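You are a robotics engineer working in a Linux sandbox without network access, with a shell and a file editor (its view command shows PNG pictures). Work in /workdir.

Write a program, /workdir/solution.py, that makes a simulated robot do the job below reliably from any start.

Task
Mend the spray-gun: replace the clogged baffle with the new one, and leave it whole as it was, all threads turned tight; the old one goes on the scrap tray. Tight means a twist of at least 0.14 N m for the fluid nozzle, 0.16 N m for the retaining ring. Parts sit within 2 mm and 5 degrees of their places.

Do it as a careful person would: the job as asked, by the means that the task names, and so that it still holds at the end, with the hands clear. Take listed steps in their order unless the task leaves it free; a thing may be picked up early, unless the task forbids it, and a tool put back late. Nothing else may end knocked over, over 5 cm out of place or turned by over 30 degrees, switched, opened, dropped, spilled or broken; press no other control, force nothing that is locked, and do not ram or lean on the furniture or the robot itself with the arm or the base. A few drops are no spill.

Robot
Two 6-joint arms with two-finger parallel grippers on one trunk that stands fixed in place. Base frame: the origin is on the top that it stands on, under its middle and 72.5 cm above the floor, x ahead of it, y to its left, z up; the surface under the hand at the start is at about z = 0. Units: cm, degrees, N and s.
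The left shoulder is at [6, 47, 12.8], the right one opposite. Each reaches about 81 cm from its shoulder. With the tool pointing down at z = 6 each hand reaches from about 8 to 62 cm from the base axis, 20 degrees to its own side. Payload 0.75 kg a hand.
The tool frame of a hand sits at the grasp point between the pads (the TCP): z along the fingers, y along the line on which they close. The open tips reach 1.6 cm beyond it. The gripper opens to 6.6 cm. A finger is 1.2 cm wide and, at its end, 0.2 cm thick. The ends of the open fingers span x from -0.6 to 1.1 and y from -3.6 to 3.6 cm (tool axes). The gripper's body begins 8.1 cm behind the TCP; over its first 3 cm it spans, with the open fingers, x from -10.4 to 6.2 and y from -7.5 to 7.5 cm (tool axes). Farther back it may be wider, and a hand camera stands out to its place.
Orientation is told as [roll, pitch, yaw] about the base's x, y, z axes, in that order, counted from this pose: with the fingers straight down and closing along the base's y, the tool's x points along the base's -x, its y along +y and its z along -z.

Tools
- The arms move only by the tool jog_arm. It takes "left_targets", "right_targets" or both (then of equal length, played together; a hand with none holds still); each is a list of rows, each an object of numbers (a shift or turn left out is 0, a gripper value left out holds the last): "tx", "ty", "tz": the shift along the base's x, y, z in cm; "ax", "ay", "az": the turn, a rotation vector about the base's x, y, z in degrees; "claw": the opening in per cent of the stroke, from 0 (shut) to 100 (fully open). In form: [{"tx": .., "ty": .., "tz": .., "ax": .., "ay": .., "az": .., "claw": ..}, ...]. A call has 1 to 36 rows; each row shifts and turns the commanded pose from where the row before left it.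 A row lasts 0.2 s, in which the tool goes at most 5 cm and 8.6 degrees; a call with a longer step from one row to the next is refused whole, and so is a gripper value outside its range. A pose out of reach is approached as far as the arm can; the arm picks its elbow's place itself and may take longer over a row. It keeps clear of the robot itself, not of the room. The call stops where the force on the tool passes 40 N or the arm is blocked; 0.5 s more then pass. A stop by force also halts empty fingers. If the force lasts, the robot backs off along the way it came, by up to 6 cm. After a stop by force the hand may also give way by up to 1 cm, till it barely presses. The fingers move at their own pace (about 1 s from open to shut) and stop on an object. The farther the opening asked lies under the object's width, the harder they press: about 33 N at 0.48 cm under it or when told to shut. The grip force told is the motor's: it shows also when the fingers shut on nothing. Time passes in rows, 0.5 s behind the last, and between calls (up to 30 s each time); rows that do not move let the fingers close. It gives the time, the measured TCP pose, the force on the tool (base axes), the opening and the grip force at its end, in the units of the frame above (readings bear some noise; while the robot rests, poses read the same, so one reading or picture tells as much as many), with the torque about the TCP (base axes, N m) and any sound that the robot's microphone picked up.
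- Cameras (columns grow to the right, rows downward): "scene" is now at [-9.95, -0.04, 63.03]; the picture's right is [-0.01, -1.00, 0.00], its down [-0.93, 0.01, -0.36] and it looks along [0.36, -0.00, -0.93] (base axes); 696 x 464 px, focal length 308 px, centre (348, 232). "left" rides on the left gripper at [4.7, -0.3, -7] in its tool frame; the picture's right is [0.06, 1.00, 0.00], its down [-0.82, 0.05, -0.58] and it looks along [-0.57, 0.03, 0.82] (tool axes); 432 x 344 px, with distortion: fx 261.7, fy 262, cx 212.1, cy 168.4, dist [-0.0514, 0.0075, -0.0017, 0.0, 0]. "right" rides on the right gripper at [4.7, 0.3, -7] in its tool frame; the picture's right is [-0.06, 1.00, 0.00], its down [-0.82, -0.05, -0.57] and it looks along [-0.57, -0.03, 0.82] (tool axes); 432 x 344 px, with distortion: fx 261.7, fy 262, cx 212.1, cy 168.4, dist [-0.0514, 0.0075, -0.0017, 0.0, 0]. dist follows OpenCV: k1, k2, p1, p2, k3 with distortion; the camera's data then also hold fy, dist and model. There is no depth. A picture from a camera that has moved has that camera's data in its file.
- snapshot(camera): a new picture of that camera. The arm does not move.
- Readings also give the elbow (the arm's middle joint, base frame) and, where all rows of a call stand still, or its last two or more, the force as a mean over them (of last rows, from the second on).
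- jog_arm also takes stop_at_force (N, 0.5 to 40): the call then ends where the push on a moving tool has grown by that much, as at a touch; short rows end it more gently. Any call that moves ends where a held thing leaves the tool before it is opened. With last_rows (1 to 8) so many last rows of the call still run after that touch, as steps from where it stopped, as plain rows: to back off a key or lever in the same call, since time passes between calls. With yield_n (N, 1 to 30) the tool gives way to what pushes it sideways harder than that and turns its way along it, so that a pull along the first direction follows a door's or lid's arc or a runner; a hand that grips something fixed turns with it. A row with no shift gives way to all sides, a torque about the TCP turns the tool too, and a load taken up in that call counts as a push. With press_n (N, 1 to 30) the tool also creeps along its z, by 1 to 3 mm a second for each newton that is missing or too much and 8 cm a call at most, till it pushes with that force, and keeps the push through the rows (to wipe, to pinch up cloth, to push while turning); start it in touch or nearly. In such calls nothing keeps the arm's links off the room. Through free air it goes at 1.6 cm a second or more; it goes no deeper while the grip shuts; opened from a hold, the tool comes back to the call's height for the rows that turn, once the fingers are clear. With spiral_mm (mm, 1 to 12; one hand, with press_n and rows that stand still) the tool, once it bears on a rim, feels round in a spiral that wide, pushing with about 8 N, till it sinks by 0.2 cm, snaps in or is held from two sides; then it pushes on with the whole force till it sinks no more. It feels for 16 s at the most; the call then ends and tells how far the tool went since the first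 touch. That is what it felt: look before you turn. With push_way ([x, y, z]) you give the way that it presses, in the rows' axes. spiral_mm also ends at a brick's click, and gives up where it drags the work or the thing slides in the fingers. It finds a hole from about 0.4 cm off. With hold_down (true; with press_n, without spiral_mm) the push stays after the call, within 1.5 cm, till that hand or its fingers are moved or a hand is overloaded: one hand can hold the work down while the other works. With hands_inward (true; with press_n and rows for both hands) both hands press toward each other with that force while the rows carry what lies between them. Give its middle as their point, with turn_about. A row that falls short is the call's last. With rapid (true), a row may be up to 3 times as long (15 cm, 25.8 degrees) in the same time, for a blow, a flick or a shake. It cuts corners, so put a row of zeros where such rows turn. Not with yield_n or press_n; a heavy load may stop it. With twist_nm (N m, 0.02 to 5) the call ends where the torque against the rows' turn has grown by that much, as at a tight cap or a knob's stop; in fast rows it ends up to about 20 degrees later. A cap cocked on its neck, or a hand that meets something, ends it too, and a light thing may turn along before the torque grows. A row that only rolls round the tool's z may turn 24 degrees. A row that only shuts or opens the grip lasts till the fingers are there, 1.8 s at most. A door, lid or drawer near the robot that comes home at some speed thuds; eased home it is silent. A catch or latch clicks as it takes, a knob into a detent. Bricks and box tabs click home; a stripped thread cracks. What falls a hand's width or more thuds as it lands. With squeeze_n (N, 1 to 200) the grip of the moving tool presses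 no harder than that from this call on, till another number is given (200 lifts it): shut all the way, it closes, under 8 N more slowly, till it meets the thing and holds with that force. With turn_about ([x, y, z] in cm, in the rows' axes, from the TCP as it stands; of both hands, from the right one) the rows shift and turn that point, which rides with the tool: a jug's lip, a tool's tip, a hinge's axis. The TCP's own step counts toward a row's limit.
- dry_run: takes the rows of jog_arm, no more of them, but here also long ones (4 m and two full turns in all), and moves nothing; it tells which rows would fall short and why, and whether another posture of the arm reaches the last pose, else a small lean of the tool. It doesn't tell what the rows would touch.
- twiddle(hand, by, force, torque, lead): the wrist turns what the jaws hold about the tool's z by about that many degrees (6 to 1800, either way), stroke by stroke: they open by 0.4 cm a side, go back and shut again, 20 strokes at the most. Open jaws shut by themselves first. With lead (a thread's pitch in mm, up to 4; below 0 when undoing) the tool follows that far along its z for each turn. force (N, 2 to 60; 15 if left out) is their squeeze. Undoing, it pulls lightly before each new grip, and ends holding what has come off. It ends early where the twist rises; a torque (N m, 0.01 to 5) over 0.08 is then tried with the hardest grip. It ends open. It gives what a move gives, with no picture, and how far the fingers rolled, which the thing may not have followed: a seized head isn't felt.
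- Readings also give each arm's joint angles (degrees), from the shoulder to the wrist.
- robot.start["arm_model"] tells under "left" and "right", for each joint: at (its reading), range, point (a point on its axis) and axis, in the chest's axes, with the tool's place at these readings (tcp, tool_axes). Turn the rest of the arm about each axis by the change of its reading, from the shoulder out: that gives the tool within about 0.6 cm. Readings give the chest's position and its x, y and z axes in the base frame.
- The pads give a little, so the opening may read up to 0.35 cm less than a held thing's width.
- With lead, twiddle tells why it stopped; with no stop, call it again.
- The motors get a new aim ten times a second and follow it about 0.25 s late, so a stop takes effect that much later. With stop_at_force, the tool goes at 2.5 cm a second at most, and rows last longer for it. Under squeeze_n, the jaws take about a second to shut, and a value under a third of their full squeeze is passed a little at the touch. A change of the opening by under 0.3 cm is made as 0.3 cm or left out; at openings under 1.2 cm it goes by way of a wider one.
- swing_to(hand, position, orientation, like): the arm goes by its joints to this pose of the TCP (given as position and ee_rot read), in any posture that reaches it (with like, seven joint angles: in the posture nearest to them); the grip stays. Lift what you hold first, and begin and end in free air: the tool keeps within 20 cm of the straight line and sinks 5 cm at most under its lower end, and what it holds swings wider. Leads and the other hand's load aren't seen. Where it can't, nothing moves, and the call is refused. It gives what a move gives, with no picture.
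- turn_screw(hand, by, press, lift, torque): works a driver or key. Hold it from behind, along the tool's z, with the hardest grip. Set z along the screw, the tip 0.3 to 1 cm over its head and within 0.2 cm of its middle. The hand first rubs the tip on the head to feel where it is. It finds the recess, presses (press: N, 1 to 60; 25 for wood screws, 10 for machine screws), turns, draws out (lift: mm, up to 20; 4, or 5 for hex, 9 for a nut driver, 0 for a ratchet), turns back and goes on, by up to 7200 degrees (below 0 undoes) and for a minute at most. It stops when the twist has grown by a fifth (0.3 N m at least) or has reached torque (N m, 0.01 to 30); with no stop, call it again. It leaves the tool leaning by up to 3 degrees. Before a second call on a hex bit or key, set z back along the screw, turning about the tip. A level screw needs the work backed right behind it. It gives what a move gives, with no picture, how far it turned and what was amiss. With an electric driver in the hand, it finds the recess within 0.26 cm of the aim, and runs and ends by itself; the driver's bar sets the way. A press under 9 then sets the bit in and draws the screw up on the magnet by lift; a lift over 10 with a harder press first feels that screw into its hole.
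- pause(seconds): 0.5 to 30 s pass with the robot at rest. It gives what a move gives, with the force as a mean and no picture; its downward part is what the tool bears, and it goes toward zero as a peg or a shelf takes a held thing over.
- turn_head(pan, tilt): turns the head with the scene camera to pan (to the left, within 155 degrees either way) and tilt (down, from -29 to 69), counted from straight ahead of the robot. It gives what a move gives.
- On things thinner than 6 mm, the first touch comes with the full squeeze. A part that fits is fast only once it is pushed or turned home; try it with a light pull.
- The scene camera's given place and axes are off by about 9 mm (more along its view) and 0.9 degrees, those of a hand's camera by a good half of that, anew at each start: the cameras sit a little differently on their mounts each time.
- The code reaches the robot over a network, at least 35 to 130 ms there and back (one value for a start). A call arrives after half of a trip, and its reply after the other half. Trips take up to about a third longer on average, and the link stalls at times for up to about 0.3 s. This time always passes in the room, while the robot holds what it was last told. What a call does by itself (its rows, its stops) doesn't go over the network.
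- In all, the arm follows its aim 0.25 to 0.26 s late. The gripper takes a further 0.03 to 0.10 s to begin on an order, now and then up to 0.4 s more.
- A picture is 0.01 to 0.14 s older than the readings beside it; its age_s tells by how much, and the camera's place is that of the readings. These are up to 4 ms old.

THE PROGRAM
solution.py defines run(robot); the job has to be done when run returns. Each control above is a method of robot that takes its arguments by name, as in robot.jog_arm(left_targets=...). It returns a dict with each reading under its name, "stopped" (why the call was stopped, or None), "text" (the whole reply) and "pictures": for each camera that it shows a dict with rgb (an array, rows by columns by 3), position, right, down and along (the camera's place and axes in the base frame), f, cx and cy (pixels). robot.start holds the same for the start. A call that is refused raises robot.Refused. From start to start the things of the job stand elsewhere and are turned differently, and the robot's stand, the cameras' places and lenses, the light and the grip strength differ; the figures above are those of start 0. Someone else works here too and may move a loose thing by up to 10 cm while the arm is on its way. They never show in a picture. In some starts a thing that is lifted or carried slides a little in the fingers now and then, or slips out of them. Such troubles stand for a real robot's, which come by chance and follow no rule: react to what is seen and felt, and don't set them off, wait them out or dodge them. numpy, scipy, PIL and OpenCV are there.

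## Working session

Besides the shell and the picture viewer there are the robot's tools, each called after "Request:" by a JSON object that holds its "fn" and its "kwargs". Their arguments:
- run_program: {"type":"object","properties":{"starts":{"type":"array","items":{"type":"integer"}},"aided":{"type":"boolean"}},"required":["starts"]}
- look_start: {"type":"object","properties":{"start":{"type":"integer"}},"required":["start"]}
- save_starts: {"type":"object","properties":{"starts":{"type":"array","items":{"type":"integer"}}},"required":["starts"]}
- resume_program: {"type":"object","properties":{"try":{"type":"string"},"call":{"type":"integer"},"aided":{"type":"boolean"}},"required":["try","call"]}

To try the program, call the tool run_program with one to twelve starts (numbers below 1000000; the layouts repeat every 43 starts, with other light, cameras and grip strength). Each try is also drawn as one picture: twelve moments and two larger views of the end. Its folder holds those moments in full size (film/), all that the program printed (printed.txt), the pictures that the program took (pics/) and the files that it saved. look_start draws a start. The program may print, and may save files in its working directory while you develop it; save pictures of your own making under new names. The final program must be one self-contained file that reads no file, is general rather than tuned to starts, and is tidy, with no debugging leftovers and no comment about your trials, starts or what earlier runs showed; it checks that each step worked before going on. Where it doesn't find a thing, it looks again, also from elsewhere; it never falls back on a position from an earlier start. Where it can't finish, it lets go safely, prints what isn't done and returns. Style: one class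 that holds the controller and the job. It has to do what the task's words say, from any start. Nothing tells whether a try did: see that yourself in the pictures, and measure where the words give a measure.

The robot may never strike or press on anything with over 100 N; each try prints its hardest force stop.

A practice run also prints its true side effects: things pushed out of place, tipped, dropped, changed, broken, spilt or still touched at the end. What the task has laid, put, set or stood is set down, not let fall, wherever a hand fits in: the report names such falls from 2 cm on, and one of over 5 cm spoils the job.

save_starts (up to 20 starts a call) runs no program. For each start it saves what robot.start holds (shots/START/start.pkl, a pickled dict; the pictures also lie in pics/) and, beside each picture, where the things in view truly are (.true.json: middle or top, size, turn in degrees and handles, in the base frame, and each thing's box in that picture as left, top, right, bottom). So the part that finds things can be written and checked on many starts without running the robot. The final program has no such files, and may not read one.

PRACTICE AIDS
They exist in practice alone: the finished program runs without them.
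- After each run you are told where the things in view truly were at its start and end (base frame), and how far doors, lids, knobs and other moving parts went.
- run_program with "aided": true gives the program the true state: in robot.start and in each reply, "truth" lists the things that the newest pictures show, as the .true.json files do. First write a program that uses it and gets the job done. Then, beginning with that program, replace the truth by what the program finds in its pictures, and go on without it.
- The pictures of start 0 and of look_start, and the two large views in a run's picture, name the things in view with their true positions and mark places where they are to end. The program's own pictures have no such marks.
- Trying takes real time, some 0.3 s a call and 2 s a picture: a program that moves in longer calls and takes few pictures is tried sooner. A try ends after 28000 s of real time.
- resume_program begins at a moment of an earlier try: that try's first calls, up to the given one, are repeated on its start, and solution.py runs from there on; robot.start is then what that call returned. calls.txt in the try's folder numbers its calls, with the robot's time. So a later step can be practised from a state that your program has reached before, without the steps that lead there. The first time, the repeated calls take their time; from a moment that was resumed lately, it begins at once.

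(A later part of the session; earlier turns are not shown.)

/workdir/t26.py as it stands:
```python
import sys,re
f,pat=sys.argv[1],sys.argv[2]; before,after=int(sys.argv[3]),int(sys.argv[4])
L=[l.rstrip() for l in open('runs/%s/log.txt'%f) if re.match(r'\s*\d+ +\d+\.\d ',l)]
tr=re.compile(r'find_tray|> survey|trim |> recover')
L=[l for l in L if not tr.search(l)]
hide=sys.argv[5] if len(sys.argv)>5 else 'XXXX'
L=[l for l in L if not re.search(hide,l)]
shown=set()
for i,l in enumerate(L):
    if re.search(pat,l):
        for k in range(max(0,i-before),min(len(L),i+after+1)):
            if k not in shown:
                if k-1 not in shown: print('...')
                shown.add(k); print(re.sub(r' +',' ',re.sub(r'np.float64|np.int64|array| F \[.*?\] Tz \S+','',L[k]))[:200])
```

```bash
cd /workdir; python3 t26.py 021_start113 "DROP clogged" 1 14; python3 t26.py 021_start113 "pick_up clogged|placed retaining ring False" 1 22;  python3 t26.py 021_start108 "ERROR" 3 4 "locate.*scene"
```

```text
...
 287 469.9 ! jog_arm {'heard': 'thud'}
 291 475.2 !! DROP clogged baffle [ 4.18 -27.68 12.45] [] 0.0 true [ 5.2 -27.5] 0.40 yaw -99.0 tilt 0
 291 475.2 !! ERROR the arm was stopped: the held thing left the tool
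 292 478.7 travel [ 11.77 -52.72 30. ] -> None p [ 11.78 -52.74 30.17] zax [0.9 0.1] yaw 0.2 gap 0.0 24.6
 293 478.7 locate 49 scene new baffle [0.88] (([ 4.75, 10.86, 0.01]), 21, 0) true [ 4.6 10.9] 0.00 yaw -26.0 tilt 0
 293 478.7 locate 49 scene retaining ring [0.78] (([-9.71, 12.62, -0.1 ]), 7, 0) true [-9.8 12.4] 0.00 yaw 105.0 tilt 0
 293 478.7 locate 49 scene air cap [0.6] (([13.8 , -0.08, -0.15]), -2, 0) true [13.9 0.3] 0.00 yaw -89.0 tilt 0
 293 478.7 locate 49 scene fluid nozzle [0.29, 0.27] None true [16. 11.9] 0.00 yaw -68.0 tilt 0
 293 478.7 locate 49 scene seal ring [0.67] (([12.16, 19.03, -0.19]), -1, 0) true [11.9 19. ] 0.00 yaw -90.0 tilt 0
 293 478.7 locate 49 scene clogged baffle [0.69, 0.69, 0.66] (([ 5.15, -28.06, 0.03]), 120, 90) true [ 5.2 -27.5] 0.40 yaw -99.0 tilt 0
 293 478.7 > pick_up new baffle
 293 478.7 best_grasp new baffle -> ((15.0), 0) p [12.02 35.03 30.03] zax [-0.01 0.11] yaw 0.3 gap 4.49 0.1
 294 484.5 travel [ 4.97 10.92 10. ] 5.2 -> None p [ 4.92 10.96 9.92] zax [ 0.21 -0.1 ] yaw 15.0 gap 5.17 0.0
 295 484.5 locate 50 left new baffle [0.83] (([ 4.52, 10.91, -0.11]), 18, 0) true [ 4.6 10.9] 0.00 yaw -26.0 tilt 0
 297 486.8 locate 51 left new baffle [0.72] (([ 4.51, 10.82, -0.11]), 18, 0) true [ 4.6 10.9] 0.00 yaw -26.0 tilt 0
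 298 488.8 sink_to [ 4.72 10.87 2.44] -> None p [ 4.7 10.92 2.44] zax [ 0.06 -0.03] yaw 15.1 gap 5.17 0.1
...
 714 1054.4 turn 80 72 0.1 -> None p [-0.01 0.16 13.11] zax [-0.19 -0.49] yaw 74.7 gap 4.69 33.0
 716 1055.5 placed retaining ring False -8 true [0. 0.] 10.80 yaw 104.0 tilt 0 | cap true [0. 0.] 13.80 yaw -89.0 tilt 0
 718 1057.9 let_go -> None p [-0.02 0.16 13.12] zax [-0.23 -0.69] yaw 74.6 gap 6.17 0.1
 720 1060.5 locate 102 scene clogged baffle [0.69, 0.69, 0.68] (([ 5.26, -27.93, 0.04]), 146, 90) true [ 5.2 -27.5] 0.40 yaw -99.0 tilt 0
 721 1065.7 travel [11.77 35.28 30. ] -> None p [11.62 35.28 29.85] zax [0.5 0.04] yaw 0.3 gap 6.17 0.3
 721 1065.7 > pick_up clogged baffle
 721 1065.7 best_grasp clogged baffle -> ((15.0), 0) p [ 11.9 -52.65 30.34] zax [0.81 0.2 ] yaw 0.3 gap 0.0 24.4
 722 1069.2 travel [ 5.37 -28.01 10. ] 5.2 -> None p [ 5.41 -27.96 9.78] zax [ 0.06 -0.41] yaw 14.6 gap 5.2 0.1
 723 1069.2 locate 103 right clogged baffle [0.66, 0.66, 0.39] (([ 5.14, -27.44, 0.23]), 118, 0) true [ 5.2 -27.5] 0.40 yaw -99.0 tilt 0
 725 1072.6 locate 104 right clogged baffle [0.67, 0.66, 0.33] (([ 5.02, -27.37, 0.38]), 121, 0) true [ 5.2 -27.5] 0.40 yaw -99.0 tilt 0
 726 1076.5 sink_to [ 5.23 -27.32 2.93] -> None p [ 5.26 -27.16 2.97] zax [0.2 0.49] yaw 15.3 gap 5.2 0.0
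 727 1076.5 locate 105 right clogged baffle [0.7, 0.69, 0.33] (([ 5.04, -27.32, 0.34]), 120, 0) true [ 5.2 -27.5] 0.40 yaw -99.0 tilt 0
 731 1082.2 lower [ 5.25 -27.26 2.34] -> False p [ 5.27 -27.2 2.31] zax [ 0.08 -0.06] yaw 14.7 gap 5.2 0.1
 733 1084.2 close_on clogged baffle [ 5.04 -27.32 0.34] -> None p [ 5.19 -27.12 2.37] zax [0.03 0.13] yaw 14.6 gap 3.26 33.4
 735 1086.0 hold 106 clogged baffle [0.85, 0.86] in hand [ 0.2 -0.01 2.01] ax [-0.07 0.17] gap 3.26 est [ 4.96 -27.29 5.1 ] yaw 121.7 true [ 5.1 -27.5] 5.10 yaw -99.0 tilt 0
 736 1087.8 > scrap
 738 1090.9 travel [ 4.34 -27.28 12.01] -> None p [ 4.36 -27.37 12.04] zax [-0.45 -0.03] yaw 60.0 gap 3.26 32.9
 739 1090.9 hold 108 clogged baffle [0.89, 0.89] in hand [ 0.19 -0.02 2.01] ax [0.22 0.3 ] gap 3.26 est [ 4.27 -27.55 10.04] yaw 163.8 true [ 4.4 -27.7] 10.10 yaw -53.0 tilt 0
 739 1090.9 > set_down [ 4.43 -27.15 0.4 ] 60
 740 1090.9 hold 109 clogged baffle [0.89, 0.9] in hand [ 0.19 -0.02 2.01] ax [0.31 0.42] gap 3.26 est [ 4.27 -27.55 10.04] yaw 163.1 true [ 4.4 -27.7] 10.10 yaw -53.0 tilt 0
 742 1096.8 hold 110 clogged baffle [0.82, 0.82] in hand [ 0.19 -0.02 2.02] ax [0.12 0.51] gap 3.26 est [ 4.48 -26.9 3.06] yaw 161.2 true [ 4.6 -27.1] 3.10 yaw -53.0 tilt 1
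 743 1098.7 sink_to [ 4.52 -26.99 3.32] -> None p [ 4.57 -26.87 3.37] zax [-0.3 0.08] yaw 60.2 gap 3.26 32.9
 749 1103.3 lower [ 4.52 -26.99 0.92] -> True p [ 4.58 -26.93 2.36] zax [-0.28 0.57] yaw 59.9 gap 3.26 33.0
 752 1105.9 let_go -> None p [ 4.53 -26.84 2.63] zax [-0.36 1.09] yaw 59.9 gap 4.76 0.0
 754 1107.7 locate 111 right clogged baffle [0.63, 0.6] (([ 4.53, -27.12, 0.24]), 166, 0) true [ 4.6 -27.3] 0.40 yaw -52.0 tilt 0
 755 1111.8 travel [ 11.77 -52.72 30. ] -> None p [ 11.89 -52.68 29.86] zax [-0.24 -0.14] yaw 0.1 gap 4.76 0.1
 756 1111.8 locate 112 scene clogged baffle [0.71] (([ 4.4 , -27.55, 0.25]), 165, 0) true [ 4.6 -27.3] 0.40 yaw -52.0 tilt 0
 756 1111.8 > straighten_cap 3
...
 71 135.1 turn -100 80 -> None p [-0.04 0.01 13.95] zax [0.87 0.11] yaw 79.8 gap 4.52 33.1
 76 139.0 comes_free -> True p [-0.08 0.03 14.53] zax [1.67 0.77] yaw 80.0 gap 4.52 32.7
 81 146.1 !! DROP retaining ring [-0.03 -0. 16. ] ['clogged baffle', 'seal ring', 'fluid nozzle', 'air cap', 'retaining ring'] 4.52 true [0. 0.] 11.50 yaw -85.0 tilt 0
 81 146.1 !! ERROR the arm was stopped: the held thing left the tool
 83 148.3 let_go -> None p [ 0.08 -0.07 16.46] zax [2.96 0.65] yaw 80.0 gap 6.16 0.0
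 84 150.3 > take_off retaining ring
 85 156.8 travel [-0.04 -0.22 20. ] 6.25 -> None p [-0.01 -0.37 20.58] zax [-0.48 2.87] yaw -100.0 gap 6.16 0.0
 86 156.8 sight 11 True [0.62] change [-0.03 0.01 0.07 -0.16 -0.16 -0.01] at [-0.05 -0.36 20.64]
...
 89 162.0 sink_to [-0.04 -0.22 14.05] -> None p [-0.14 -0.09 14.22] zax [-0.25 -0.16] yaw -99.7 gap 6.16 0.1
 94 166.6 close_on retaining ring [ 0. 0. 11.4] -> None p [-0.08 -0.17 13.84] zax [-0.05 -0.19] yaw -100.0 gap 4.52 32.7
 95 172.3 ! jog_arm {'stopped': 'stopped in row 25 (left hand): the force on the tool passed its limit at 46 N (the readings are from after the stop); the commanded pose is now the measured one'}
 95 172.3 !! ERROR the arm was stopped: stopped in row 25 (left hand): the force on the tool passed its limit at 46 N (the readings are from after the stop); the commanded pose is now the measured one
 97 174.7 let_go -> None p [-0.81 -1.71 13.87] zax [ 0.78 -5.28] yaw 67.2 gap 6.16 0.1
 98 177.0 > take_off retaining ring
 99 183.3 travel [-0.04 -0.22 20. ] 6.25 -> None p [ 0.01 -0.44 20.3 ] zax [-0.41 0.59] yaw -100.3 gap 6.16 0.1
 100 183.3 sight 13 True [0.58] change [ 0.07 -0.15 -0. 0.46 0.28 0.03] at [ 0.08 -0.59 20.3 ]
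...
 207 362.4 turn -100 80 -> None p [-0. 0.15 16.24] zax [ 0.28 -0.21] yaw 79.9 gap 1.94 33.2
 211 365.5 comes_free -> True p [-0.03 0.15 16.79] zax [ 0.36 -0.32] yaw 79.9 gap 1.94 32.9
 217 373.0 !! DROP fluid nozzle [-0.02 0.13 20.02] ['clogged baffle', 'seal ring'] 0.0 true [0. 0.] 14.20 yaw -78.0 tilt 0
 217 373.0 !! ERROR the arm was stopped: the held thing left the tool
 218 374.3 travel [ 0. 0. 21.5] 6.6 -> None p [-0.05 0.08 22.97] zax [ 1.13 -2.89] yaw 80.1 gap 6.61 0.1
 219 374.3 locate 29 left fluid nozzle 14.190000000000001 [0.63, 0.49, 0.48] (([-0.03, 0.01, 14.15]), -2, 0) true [0. 0.] 14.20 yaw -78.0 tilt 0
 219 374.3 > take_off fluid nozzle
 220 384.0 travel [-0.04 -0.22 20. ] 3.66 -> None p [ 0.18 -0.44 20.56] zax [-0.9 2.43] yaw -99.8 gap 3.69 0.0
 223 387.3 sink_to [-0.04 -0.22 16.34] -> None p [-0.09 -0.18 16.49] zax [0.05 0.24] yaw -100.2 gap 3.69 0.1
 226 390.1 close_on fluid nozzle [ 0. 0. 14.19] -> None p [-0.03 -0.07 16.16] zax [-0.04 0.35] yaw -99.7 gap 1.94 33.7
 227 394.4 ! jog_arm {'stopped': 'stopped in row 17 (left hand): the held thing left the tool; the commanded pose is now the measured one'}
 227 394.4 !! ERROR the arm was stopped: stopped in row 17 (left hand): the held thing left the tool; the commanded pose is now the measured one
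 229 396.8 let_go -> None p [-1.31 -0.9 16.22] zax [-1.76 -3.36] yaw 16.6 gap 3.61 0.0
 230 399.0 > take_off fluid nozzle
 231 403.6 travel [-0.04 -0.22 20. ] 3.66 -> None p [ 0.14 -0.36 20.31] zax [-0.6 -0.05] yaw -100.2 gap 3.61 0.1
 234 406.9 sink_to [-0.04 -0.22 16.34] -> None p [-0.11 -0.07 16.31] zax [ 0.19 -0.09] yaw -99.9 gap 3.61 0.1
 239 411.4 close_on fluid nozzle [ 0. 0. 14.19] -> None p [-0.03 -0.08 16.24] zax [-0.15 0.27] yaw -100.0 gap 1.98 32.8
 240 415.9 ! jog_arm {'stopped': 'stopped in row 18 (left hand): the held thing left the tool; the commanded pose is now the measured one'}
 240 415.9 !! ERROR the arm was stopped: stopped in row 18 (left hand): the held thing left the tool; the commanded pose is now the measured one
 242 418.5 let_go -> None p [-1.28 -0.81 16.4 ] zax [-1.58 -1.92] yaw 21.6 gap 3.61 0.1
 243 420.5 > take_off fluid nozzle
 244 425.4 travel [-0.04 -0.22 20. ] 3.66 -> None p [-0.01 -0.34 20.19] zax [-0.63 0.45] yaw -99.8 gap 3.61 0.1
 247 428.6 sink_to [-0.04 -0.22 16.34] -> None p [-0.06 -0.22 16.29] zax [0.02 0.04] yaw -100.3 gap 3.61 0.1
...
 255 440.3 comes_free -> True p [-0.15 0.28 16.68] zax [ 0.41 -0.64] yaw 79.3 gap 1.94 32.6
 257 442.9 ! jog_arm {'heard': 'thud'}
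 261 448.2 !! DROP fluid nozzle [-0.17 0.29 20.96] ['clogged baffle', 'seal ring'] 0.0 true [-13.8 26.2] -1.00 yaw -111.0 tilt 130
 261 448.2 !! ERROR the arm was stopped: the held thing left the tool
 262 449.5 travel [ 0. 0. 21.5] 6.6 -> None p [-0.08 0.09 22.24] zax [ 1.3 -2.43] yaw 79.5 gap 6.61 0.1
 263 449.5 locate 33 left fluid nozzle 14.190000000000001 [0.35, 0.33, 0.33] None true [-13.8 26.2] -1.00 yaw -111.0 tilt 130
 263 449.5 > search fluid nozzle
 264 459.9 travel [ 2.59 35.04 30. ] -> None p [ 2.51 34.88 31.34] zax [-1.76 -0.77] yaw 0.2 gap 6.61 0.1
...
 271 472.1 sink_to [ 0. -0.22 15.05] -> None p [-0.13 0.03 14.92] zax [0. 0.09] yaw -90.1 gap 4.6 0.0
 274 474.7 close_on seal ring [ 0. 0. 13.] -> None p [-0.08 -0.18 14.91] zax [ 0.2 -0.51] yaw -90.1 gap 2.96 33.0
 280 483.2 !! DROP seal ring [-0.06 -0.14 19.78] ['clogged baffle'] 0.0 true [0. 0.] 13.00 yaw -96.0 tilt 0
 280 483.2 !! ERROR the arm was stopped: the held thing left the tool
 282 485.5 travel [ 0. 0. 21.5] 6.6 -> None p [-0.08 -0.06 21.95] zax [ 0.2 -0.71] yaw -90.1 gap 6.61 0.1
 283 485.5 locate 36 left seal ring 13.0 [0.77, 0.29, 0.29] (([-0.07, 0.2 , 13.3 ]), 2, 0) true [0. 0.] 13.00 yaw -96.0 tilt 0
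 283 485.5 > take_off seal ring
 284 488.4 travel [ 0. -0.22 20. ] 4.6 -> None p [ 0.12 -0.28 20.3 ] zax [ 0.4 -0.91] yaw -90.1 gap 4.6 0.0
...
 441 673.4 placed seal ring False 0 true [0.1 0. ] 13.00 yaw -98.0 tilt 0 | cap true [-10.1 12.2] 0.00 yaw -53.0 tilt 0
 443 675.2 let_go -> None p [ 0.07 -0.15 14.78] zax [-0.09 -0.01] yaw -90.0 gap 4.56 0.0
 445 677.5 > pick_up fluid nozzle
 445 677.5 !! ERROR the fluid nozzle can't be reached
 445 677.5 > search fluid nozzle
 446 684.7 travel [ 2.59 35.04 30. ] -> None p [ 2.34 34.7 30.45] zax [ 0.83 -0.09] yaw -0.2 gap 4.56 0.0
 457 702.8 locate 75 left fluid nozzle [] None true [-13.8 26.2] -1.00 yaw -111.0 tilt 130
 459 705.1 locate 76 left fluid nozzle [0.18, 0.17, 0.17] None true [-13.8 26.2] -1.00 yaw -111.0 tilt 130
...
 479 760.2 locate 85 right fluid nozzle [] None true [-13.8 26.2] -1.00 yaw -111.0 tilt 130
 482 769.3 locate 86 right fluid nozzle [] None true [-13.8 26.2] -1.00 yaw -111.0 tilt 130
 483 773.0 travel [ 2.59 -52.96 30. ] -> None p [ 2.51 -52.84 30.17] zax [0.12 0.55] yaw 0.1 gap 4.79 0.1
 483 773.0 !! ERROR the fluid nozzle wasn't found
 483 773.0 > search fluid nozzle
 487 778.1 > pick_up fluid nozzle
 487 778.1 !! ERROR the fluid nozzle can't be reached
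 487 778.1 > search fluid nozzle
 498 795.9 locate 93 left fluid nozzle [] None true [-13.8 26.2] -1.00 yaw -111.0 tilt 130
 500 798.2 locate 94 left fluid nozzle [] None true [-13.8 26.2] -1.00 yaw -111.0 tilt 130
 502 801.0 locate 95 left fluid nozzle [] None true [-13.8 26.2] -1.00 yaw -111.0 tilt 130
...
 520 849.4 locate 103 right fluid nozzle [] None true [-13.8 26.2] -1.00 yaw -111.0 tilt 130
 523 858.4 locate 104 right fluid nozzle [] None true [-13.8 26.2] -1.00 yaw -111.0 tilt 130
 524 862.1 travel [ 2.59 -52.96 30. ] -> None p [ 2.23 -52.71 30.02] zax [0.21 0.01] yaw -0.2 gap 4.79 0.1
 524 862.1 !! ERROR the fluid nozzle wasn't found
 524 862.1 > search fluid nozzle
 528 866.9 > pick_up fluid nozzle
 528 866.9 !! ERROR the fluid nozzle can't be reached
 528 866.9 > give_up the fluid nozzle can't be reached
```

```bash
cd /workdir; python3 t26.py 021_start107 "placed fluid nozzle False" 0 70 "scene clogged|travel"; python3 t26.py 021_start109 "DROP new" 0 30 "scene (clogged|ret|air|flu|seal)|travel" | head -70
```

```text
...
 431 699.1 placed fluid nozzle False 16 true [0. 0.] 13.80 yaw 122.0 tilt 0 | cap true [ 9.4 21.9] -0.60 yaw -43.0 tilt 100
 433 700.9 let_go -> None p [ 0.04 -0.29 15.8 ] zax [-0.03 -0.17] yaw -82.3 gap 3.55 0.0
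 435 702.9 locate 71 scene retaining ring [0.78, 0.77, 0.7] (([-1.87, 26.82, 0.04]), 134, 90) true [-1.2 26.8] -0.60 yaw -137.0 tilt 91
 435 702.9 locate 71 scene air cap [0.48, 0.46, 0.46] (([ 9.38, 22.17, 0.09]), 94, 97) true [ 9.4 21.9] -0.60 yaw -43.0 tilt 100
 435 702.9 > pick_up air cap
 435 702.9 best_grasp air cap -> ((-56.900948764468296), 0) p [ 0.02 -0.12 21.42] zax [-0.15 0.02] yaw -82.2 gap 3.55 0.0
 437 712.9 locate 72 left air cap [0.52, 0.52, 0.51] (([ 8.96, 22.03, -0.31]), 107, 97) true [ 9.4 21.9] -0.60 yaw -43.0 tilt 100
 438 712.9 locate 73 scene retaining ring [0.76, 0.76, 0.7] (([-1.88, 26.82, 0.05]), 134, 90) true [-1.2 26.8] -0.60 yaw -137.0 tilt 91
 438 712.9 > pick_up air cap
 438 712.9 best_grasp air cap -> (180, 36) p [ 9.55 21.94 10.98] zax [ 0.52 -0.52] yaw -56.9 gap 4.86 0.0
 440 725.5 locate 74 left air cap [0.5, 0.49, 0.46] (([ 8.9 , 21.88, -0.11]), 104, 97) true [ 9.4 21.9] -0.60 yaw -43.0 tilt 100
 442 730.2 locate 75 left air cap [0.35, 0.35, 0.31] None true [ 9.4 21.9] -0.60 yaw -43.0 tilt 100
 443 742.5 > search air cap
 446 747.2 locate 76 scene retaining ring [0.78, 0.77, 0.71] (([-1.88, 26.82, 0.05]), 134, 90) true [-1.2 26.8] -0.60 yaw -137.0 tilt 91
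 446 747.2 locate 76 scene air cap [0.38, 0.37, 0.36] None true [ 9.4 21.9] -0.60 yaw -43.0 tilt 100
 448 758.0 locate 77 scene retaining ring [0.85, 0.84, 0.84] (([-1.48, 26.19, -0.02]), -44, 90) true [-1.2 26.8] -0.60 yaw -137.0 tilt 91
 448 758.0 locate 77 scene air cap [0.4, 0.4, 0.39] None true [ 9.4 21.9] -0.60 yaw -43.0 tilt 100
 450 768.8 locate 78 scene retaining ring [0.75, 0.72, 0.7] (([-2.09, 27.18, 0. ]), -44, 90) true [-1.2 26.8] -0.60 yaw -137.0 tilt 91
 450 768.8 locate 78 scene air cap [0.37, 0.37, 0.37] None true [ 9.4 21.9] -0.60 yaw -43.0 tilt 100
 452 781.8 locate 79 scene retaining ring [0.78, 0.78, 0.77] (([-2.11, 26.2 , -0.01]), -44, 90) true [-1.2 26.8] -0.60 yaw -137.0 tilt 91
 452 781.8 locate 79 scene air cap [0.52, 0.48, 0.46] (([ 8.73, 20.04, 0.06]), 125, 0) true [ 9.4 21.9] -0.60 yaw -43.0 tilt 100
 454 794.0 locate 80 scene retaining ring [0.76, 0.75, 0.72] (([-1.87, 26.83, 0.04]), 135, 90) true [-1.2 26.8] -0.60 yaw -137.0 tilt 91
 454 794.0 locate 80 scene air cap [0.49, 0.47, 0.47] (([ 9.55, 22.39, -0.16]), -57, 97) true [ 9.4 21.9] -0.60 yaw -43.0 tilt 100
 454 794.0 > pick_up air cap
 454 794.0 best_grasp air cap -> ((-162.46084042250277), 0) p [ 4.04 34.56 30.12] zax [-0.32 0.13] yaw 0.6 gap 4.86 0.1
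 456 807.9 locate 81 left air cap [0.56, 0.43, 0.29] (([ 8.9 , 22.12, -0.23]), 105, 97) true [ 9.4 21.9] -0.60 yaw -43.0 tilt 100
 457 807.9 locate 82 scene retaining ring [0.77, 0.77, 0.74] (([-1.78, 26.73, 0.03]), -45, 90) true [-1.2 26.8] -0.60 yaw -137.0 tilt 91
 457 807.9 > pick_up air cap
 457 807.9 best_grasp air cap -> (180, 36) p [ 9.42 22.48 10.67] zax [-0.32 0.1 ] yaw -162.3 gap 4.86 0.1
 459 817.9 locate 83 left air cap [0.54, 0.51, 0.49] (([ 9.01, 21.75, -0.24]), 100, 97) true [ 9.4 21.9] -0.60 yaw -43.0 tilt 100
 461 823.1 locate 84 left air cap [0.33, 0.32, 0.32] None true [ 9.4 21.9] -0.60 yaw -43.0 tilt 100
 462 835.2 > search air cap
 465 840.1 locate 85 scene retaining ring [0.77, 0.77, 0.74] (([-1.79, 26.72, 0.04]), -45, 90) true [-1.2 26.8] -0.60 yaw -137.0 tilt 91
 465 840.1 locate 85 scene air cap [0.43, 0.42, 0.37] (([0.7 , 2.98, 0.04]), -93, 97) true [ 9.4 21.9] -0.60 yaw -43.0 tilt 100
 467 853.6 locate 86 scene retaining ring [0.77, 0.76, 0.74] (([-1.79, 26.72, 0.04]), -45, 90) true [-1.2 26.8] -0.60 yaw -137.0 tilt 91
 467 853.6 locate 86 scene air cap [0.37, 0.35, 0.35] None true [ 9.4 21.9] -0.60 yaw -43.0 tilt 100
 467 853.6 > pick_up air cap
 467 853.6 !! ERROR the air cap can't be reached
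 467 853.6 > search air cap
 469 866.6 locate 87 scene retaining ring [0.77, 0.77, 0.74] (([-1.78, 26.73, 0.03]), -45, 90) true [-1.2 26.8] -0.60 yaw -137.0 tilt 91
 469 866.6 locate 87 scene air cap [0.35, 0.35, 0.34] None true [ 9.4 21.9] -0.60 yaw -43.0 tilt 100
 471 879.8 locate 88 scene retaining ring [0.88, 0.87, 0.87] (([-1.44, 26.22, -0.03]), -46, 90) true [-1.2 26.8] -0.60 yaw -137.0 tilt 91
 471 879.8 locate 88 scene air cap [0.44, 0.38, 0.36] (([ -3.48, -12.85, 0.04]), 98, 97) true [ 9.4 21.9] -0.60 yaw -43.0 tilt 100
 473 891.9 locate 89 scene retaining ring [0.77, 0.76, 0.73] (([-1.78, 26.72, 0.04]), -45, 90) true [-1.2 26.8] -0.60 yaw -137.0 tilt 91
 473 891.9 locate 89 scene air cap [0.45, 0.42, 0.34] None true [ 9.4 21.9] -0.60 yaw -43.0 tilt 100
 473 891.9 > pick_up air cap
 473 891.9 !! ERROR the air cap can't be reached
 473 891.9 > search air cap
 475 904.9 locate 90 scene retaining ring [0.76, 0.7, 0.7] (([-1.89, 26.82, 0.05]), 134, 90) true [-1.2 26.8] -0.60 yaw -137.0 tilt 91
 475 904.9 locate 90 scene air cap [0.4, 0.38, 0.36] None true [ 9.4 21.9] -0.60 yaw -43.0 tilt 100
 477 918.1 locate 91 scene retaining ring [0.89, 0.89, 0.89] (([-1.44, 26.21, -0.03]), -45, 90) true [-1.2 26.8] -0.60 yaw -137.0 tilt 91
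 477 918.1 locate 91 scene air cap [0.51, 0.5, 0.49] (([ 9.07, 20.87, -0.03]), -149, 97) true [ 9.4 21.9] -0.60 yaw -43.0 tilt 100
 479 930.5 locate 92 scene retaining ring [0.78, 0.77, 0.75] (([-1.77, 26.73, 0.04]), -45, 90) true [-1.2 26.8] -0.60 yaw -137.0 tilt 91
 479 930.5 locate 92 scene air cap [0.5, 0.48, 0.48] (([ 9.47, 22.31, -0.19]), -60, 97) true [ 9.4 21.9] -0.60 yaw -43.0 tilt 100
 479 930.5 > pick_up air cap
 479 930.5 best_grasp air cap -> ((-254.041834776518), 0) p [ 3.99 34.61 29.81] zax [-0.52 -0.04] yaw 0.1 gap 4.86 0.1
 481 943.1 locate 93 left air cap [0.51, 0.37, 0.32] (([ 8.94, 22.24, -0.2 ]), 106, 97) true [ 9.4 21.9] -0.60 yaw -43.0 tilt 100
 482 943.1 locate 94 scene retaining ring [0.77, 0.77, 0.73] (([-1.87, 26.82, 0.05]), 135, 90) true [-1.2 26.8] -0.60 yaw -137.0 tilt 91
 482 943.1 > pick_up air cap
 482 943.1 best_grasp air cap -> (180, 36) p [ 9.06 21.25 10.81] zax [ 0.02 -0.01] yaw 106.1 gap 4.86 0.0
 484 955.8 locate 95 left air cap [0.54, 0.53, 0.52] (([ 8.97, 21.66, -0.29]), 106, 97) true [ 9.4 21.9] -0.60 yaw -43.0 tilt 100
 486 961.0 locate 96 left air cap [0.32, 0.31, 0.27] None true [ 9.4 21.9] -0.60 yaw -43.0 tilt 100
 487 968.1 > search air cap
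 490 972.7 locate 97 scene retaining ring [0.77, 0.77, 0.73] (([-1.88, 26.82, 0.05]), 135, 90) true [-1.2 26.8] -0.60 yaw -137.0 tilt 91
 490 972.7 locate 97 scene air cap [0.37, 0.35, 0.35] None true [ 9.4 21.9] -0.60 yaw -43.0 tilt 100
 492 985.7 locate 98 scene retaining ring [0.89, 0.89, 0.88] (([-1.47, 26.19, -0.02]), -44, 90) true [-1.2 26.8] -0.60 yaw -137.0 tilt 91
 492 985.7 locate 98 scene air cap [0.37, 0.35, 0.34] None true [ 9.4 21.9] -0.60 yaw -43.0 tilt 100
 494 998.7 locate 99 scene retaining ring [0.74, 0.71, 0.7] (([-2.08, 27.21, -0.01]), -43, 90) true [-1.2 26.8] -0.60 yaw -137.0 tilt 91
 494 998.7 locate 99 scene air cap [0.37, 0.37, 0.37] None true [ 9.4 21.9] -0.60 yaw -43.0 tilt 100
 496 1011.6 locate 100 scene retaining ring [0.73, 0.73, 0.71] (([-2.17, 26.13, 0.07]), -43, 90) true [-1.2 26.8] -0.60 yaw -137.0 tilt 91
 496 1011.6 locate 100 scene air cap [0.35, 0.34, 0.33] None true [ 9.4 21.9] -0.60 yaw -43.0 tilt 100
...
 310 464.3 !! DROP new baffle [ 3.59 13.31 18.09] [] 0.0 true [4. 7.9] 0.00 yaw -119.0 tilt 0
 310 464.3 !! ERROR the arm was stopped: the held thing left the tool
 310 464.3 > search new baffle
 313 468.6 locate 54 scene new baffle [0.9, 0.89, 0.57] (([ 3.87, 7.92, -0.02]), 22, 0) true [4. 7.9] 0.00 yaw -119.0 tilt 0
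 315 472.0 locate 55 scene new baffle [0.91, 0.91, 0.89] (([3.86, 7.91, 0.01]), 22, 0) true [4. 7.9] 0.00 yaw -119.0 tilt 0
 315 472.0 > pick_up new baffle
 315 472.0 best_grasp new baffle -> ((-90.0), 42) p [14.78 35.77 30.82] zax [-0.16 -2.56] yaw -0.8 gap 0.0 25.7
 317 479.0 locate 56 left new baffle [0.33, 0.33, 0.24] None true [4. 7.9] 0.00 yaw -119.0 tilt 0
 317 479.0 > search new baffle
 320 503.6 locate 57 scene new baffle [0.87, 0.86, 0.47] (([ 3.95, 8.02, -0.17]), -1, 0) true [4. 7.9] 0.00 yaw -119.0 tilt 0
 322 507.9 locate 58 scene new baffle [0.9, 0.88, 0.86] (([ 3.87, 7.92, -0.01]), -1, 0) true [4. 7.9] 0.00 yaw -119.0 tilt 0
 322 507.9 > pick_up new baffle
 322 507.9 best_grasp new baffle -> ((-90.0), 42) p [14.85 35.9 30.03] zax [ 0.66 -0.53] yaw -0.3 gap 5.22 0.0
 324 515.1 locate 59 left new baffle [0.36, 0.36, 0.31] None true [4. 7.9] 0.00 yaw -119.0 tilt 0
 324 515.1 > search new baffle
 327 539.6 locate 60 scene new baffle [0.39, 0.39, 0.37] None true [4. 7.9] 0.00 yaw -119.0 tilt 0
 329 547.3 locate 61 scene new baffle [0.77, 0.76, 0.55] (([ 4.5 , 7.13, -0.01]), 0, 0) true [4. 7.9] 0.00 yaw -119.0 tilt 0
 331 551.2 locate 62 scene new baffle [0.92, 0.9, 0.87] (([3.85, 7.94, 0. ]), 0, 0) true [4. 7.9] 0.00 yaw -119.0 tilt 0
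 331 551.2 > pick_up new baffle
 331 551.2 best_grasp new baffle -> ((-90.0), 42) p [14.79 36.06 30.06] zax [ 0.46 -0.22] yaw 0.3 gap 5.22 0.1
 333 558.1 locate 63 left new baffle [0.43, 0.4, 0.39] None true [4. 7.9] 0.00 yaw -119.0 tilt 0
 333 558.1 > search new baffle
 336 581.7 locate 64 scene new baffle [0.89, 0.89, 0.54] (([3.7 , 7.92, 0.19]), -1, 0) true [4. 7.9] 0.00 yaw -119.0 tilt 0
 338 588.9 locate 65 scene new baffle [0.91, 0.86, 0.85] (([3.84, 7.95, 0.02]), -1, 0) true [4. 7.9] 0.00 yaw -119.0 tilt 0
 338 588.9 > pick_up new baffle
 338 588.9 best_grasp new baffle -> ((-75.0), 42) p [14.79 35.99 29.85] zax [ 0.06 -0.23] yaw 0.1 gap 5.22 0.2
 340 595.8 locate 66 left new baffle [0.34, 0.33, 0.28] None true [4. 7.9] 0.00 yaw -119.0 tilt 0
 340 595.8 > search new baffle
 343 619.1 locate 67 scene new baffle [0.41, 0.4, 0.34] None true [4. 7.9] 0.00 yaw -119.0 tilt 0
 345 626.9 locate 68 scene new baffle [0.25, 0.25, 0.25] None true [4. 7.9] 0.00 yaw -119.0 tilt 0
 347 635.9 locate 69 scene new baffle [0.76, 0.76, 0.5] (([ 3.39, 8.82, -0.11]), 22, 0) true [4. 7.9] 0.00 yaw -119.0 tilt 0
...
 374 706.6 !! DROP new baffle [-2.62 9.6 9.7 ] [] 0.0 true [-2.9 9.9] 0.00 yaw -121.0 tilt 0
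 374 706.6 !! ERROR the arm was stopped: the held thing left the tool
 376 709.7 locate 78 left new baffle 11.8 [0.45, 0.45, 0.41] (([13.2 , -3.44, 11.9 ]), -102, 90) true [-2.9 9.9] 0.00 yaw -121.0 tilt 0
 376 709.7 > search new baffle
 379 722.2 locate 79 scene new baffle [0.74, 0.72, 0.63] (([-3.16, 9.84, 0.02]), 0, 0) true [-2.9 9.9] 0.00 yaw -121.0 tilt 0
 381 725.4 locate 80 scene new baffle [0.78, 0.77, 0.77] (([-3.15, 9.84, 0.01]), -1, 0) true [-2.9 9.9] 0.00 yaw -121.0 tilt 0
 381 725.4 > pick_up new baffle
 381 725.4 best_grasp new baffle -> ((-120.0), 30) p [14.36 35.97 30.34] zax [-0.16 1.19] yaw -0.0 gap 6.59 0.0
 383 732.8 locate 81 left new baffle [0.9, 0.9, 0.9] (([-3.24, 9.86, -0.02]), 15, 0) true [-2.9 9.9] 0.00 yaw -121.0 tilt 0
 385 737.8 locate 82 left new baffle [0.72, 0.72, 0.71] (([-3.33, 9.7 , -0.06]), 15, 0) true [-2.9 9.9] 0.00 yaw -121.0 tilt 0
 386 744.9 sink_to [-3.23 9.87 2.83] -> None p [-3.21 9.73 2.82] zax [-14.24 -25.17] yaw -120.0 gap 5.21 0.1
 387 744.9 locate 83 left new baffle [0.66, 0.66, 0.65] (([-3.35, 9.7 , -0.03]), 15, 0) true [-2.9 9.9] 0.00 yaw -121.0 tilt 0
 392 754.7 lower [-3.26 9.87 2.31] -> False p [-3.22 9.86 2.29] zax [-14.02 -25.01] yaw -119.9 gap 5.21 0.2
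 394 756.6 close_on new baffle [-3.35 9.7 -0.03] -> None p [-3.12 9.69 2.37] zax [-13.99 -25.56] yaw -120.1 gap 3.29 33.0
 396 758.4 hold 84 new baffle [0.61, 0.62] in hand [ 1.03 -0.02 2.09] ax [-29.2 0.84] gap 3.29 est [-3. 9.57 5.02] yaw 15.3 true [-2.7 9.7] 5.00 yaw -120.0 tilt 0
 397 760.8 > put_on
 398 762.6 ! jog_arm {'heard': 'thud'}
 402 767.9 !! DROP new baffle [-2.28 7.64 21.51] [] 0.0 true [-3.2 10. ] 0.00 yaw -120.0 tilt 0
 402 767.9 !! ERROR the arm was stopped: the held thing left the tool
 404 770.1 locate 85 left new baffle 11.8 [0.54, 0.51, 0.5] (([12.59, -3.04, 11.94]), -94, 90) true [-3.2 10. ] 0.00 yaw -120.0 tilt 0
 404 770.1 > search new baffle
 407 785.6 locate 86 scene new baffle [0.7, 0.7, 0.59] (([-3.39, 10.02, 0.01]), 22, 0) true [-3.2 10. ] 0.00 yaw -120.0 tilt 0
 409 789.1 locate 87 scene new baffle [0.7, 0.7, 0.7] (([-3.38, 10.02, 0.01]), 22, 0) true [-3.2 10. ] 0.00 yaw -120.0 tilt 0
 409 789.1 > pick_up new baffle
 409 789.1 best_grasp new baffle -> ((-30.0), 15) p [14.82 36.23 30.37] zax [-0.15 0.46] yaw -0.2 gap 6.59 0.1
 411 795.6 locate 88 left new baffle [0.87, 0.87, 0.86] (([-3.45, 9.92, -0.01]), 16, 0) true [-3.2 10. ] 0.00 yaw -120.0 tilt 0
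 413 801.4 locate 89 left new baffle [0.74, 0.74, 0.74] (([-3.5 , 9.9 , 0.05]), 16, 0) true [-3.2 10. ] 0.00 yaw -120.0 tilt 0
 414 808.7 sink_to [-3.47 9.89 2.83] -> None p [-3.44 9.77 2.9 ] zax [12.86 -7.57] yaw -30.1 gap 5.21 0.1
 415 808.7 locate 90 left new baffle [0.72, 0.72, 0.72] (([-3.53, 9.88, 0.01]), 16, 0) true [-3.2 10. ] 0.00 yaw -120.0 tilt 0
 422 820.1 lower [-3.51 9.86 2.24] -> False p [-3.55 9.93 2.22] zax [12.9 -7.37] yaw -29.7 gap 5.21 0.1
 424 822.0 close_on new baffle [-3.53 9.88 0.01] -> None p [-3.55 9.92 2.24] zax [12.85 -7.46] yaw -29.8 gap 3.29 33.2
 426 823.8 hold 91 new baffle [0.56, 0.57] in hand [ 0.53 -0. 2.15] ax [-14.88 -0.1 ] gap 3.29 est [-3.46 9.98 5.05] yaw 15.3 true [-3.2 10.2] 5.00 yaw -120.0 tilt 0
 427 826.1 > put_on
 429 830.0 hold 92 new baffle [0.52, 0.53] in hand [0.56 0. 2.11] ax [-15.06 -0.07] gap 3.29 est [-0.11 -0.06 19.05] yaw -44.7 true [-0.1 -0.1] 19.00 yaw -180.0 tilt 0
 431 832.0 hold 93 new baffle [0.56, 0.56] in hand [0.56 0.01 2.11] ax [-15.18 -0.07] gap 3.29 est [ 0.04 -0.13 16.38] yaw -44.7 true [ 0.1 -0.1] 16.30 yaw -180.0 tilt 1
 432 834.4 sink_to [-0. 0.02 17.28] -> None p [ 0.04 0.04 17.41] zax [ -0. -15.2] yaw -89.4 gap 3.29 32.9
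 433 834.4 hold 94 new baffle [0.56, 0.56] in hand [0.56 0. 2.11] ax [-15.29 0.03] gap 3.29 est [ 0.03 0.02 15.22] yaw -44.3 true [0.1 0. ] 15.20 yaw -179.0 tilt 0
```

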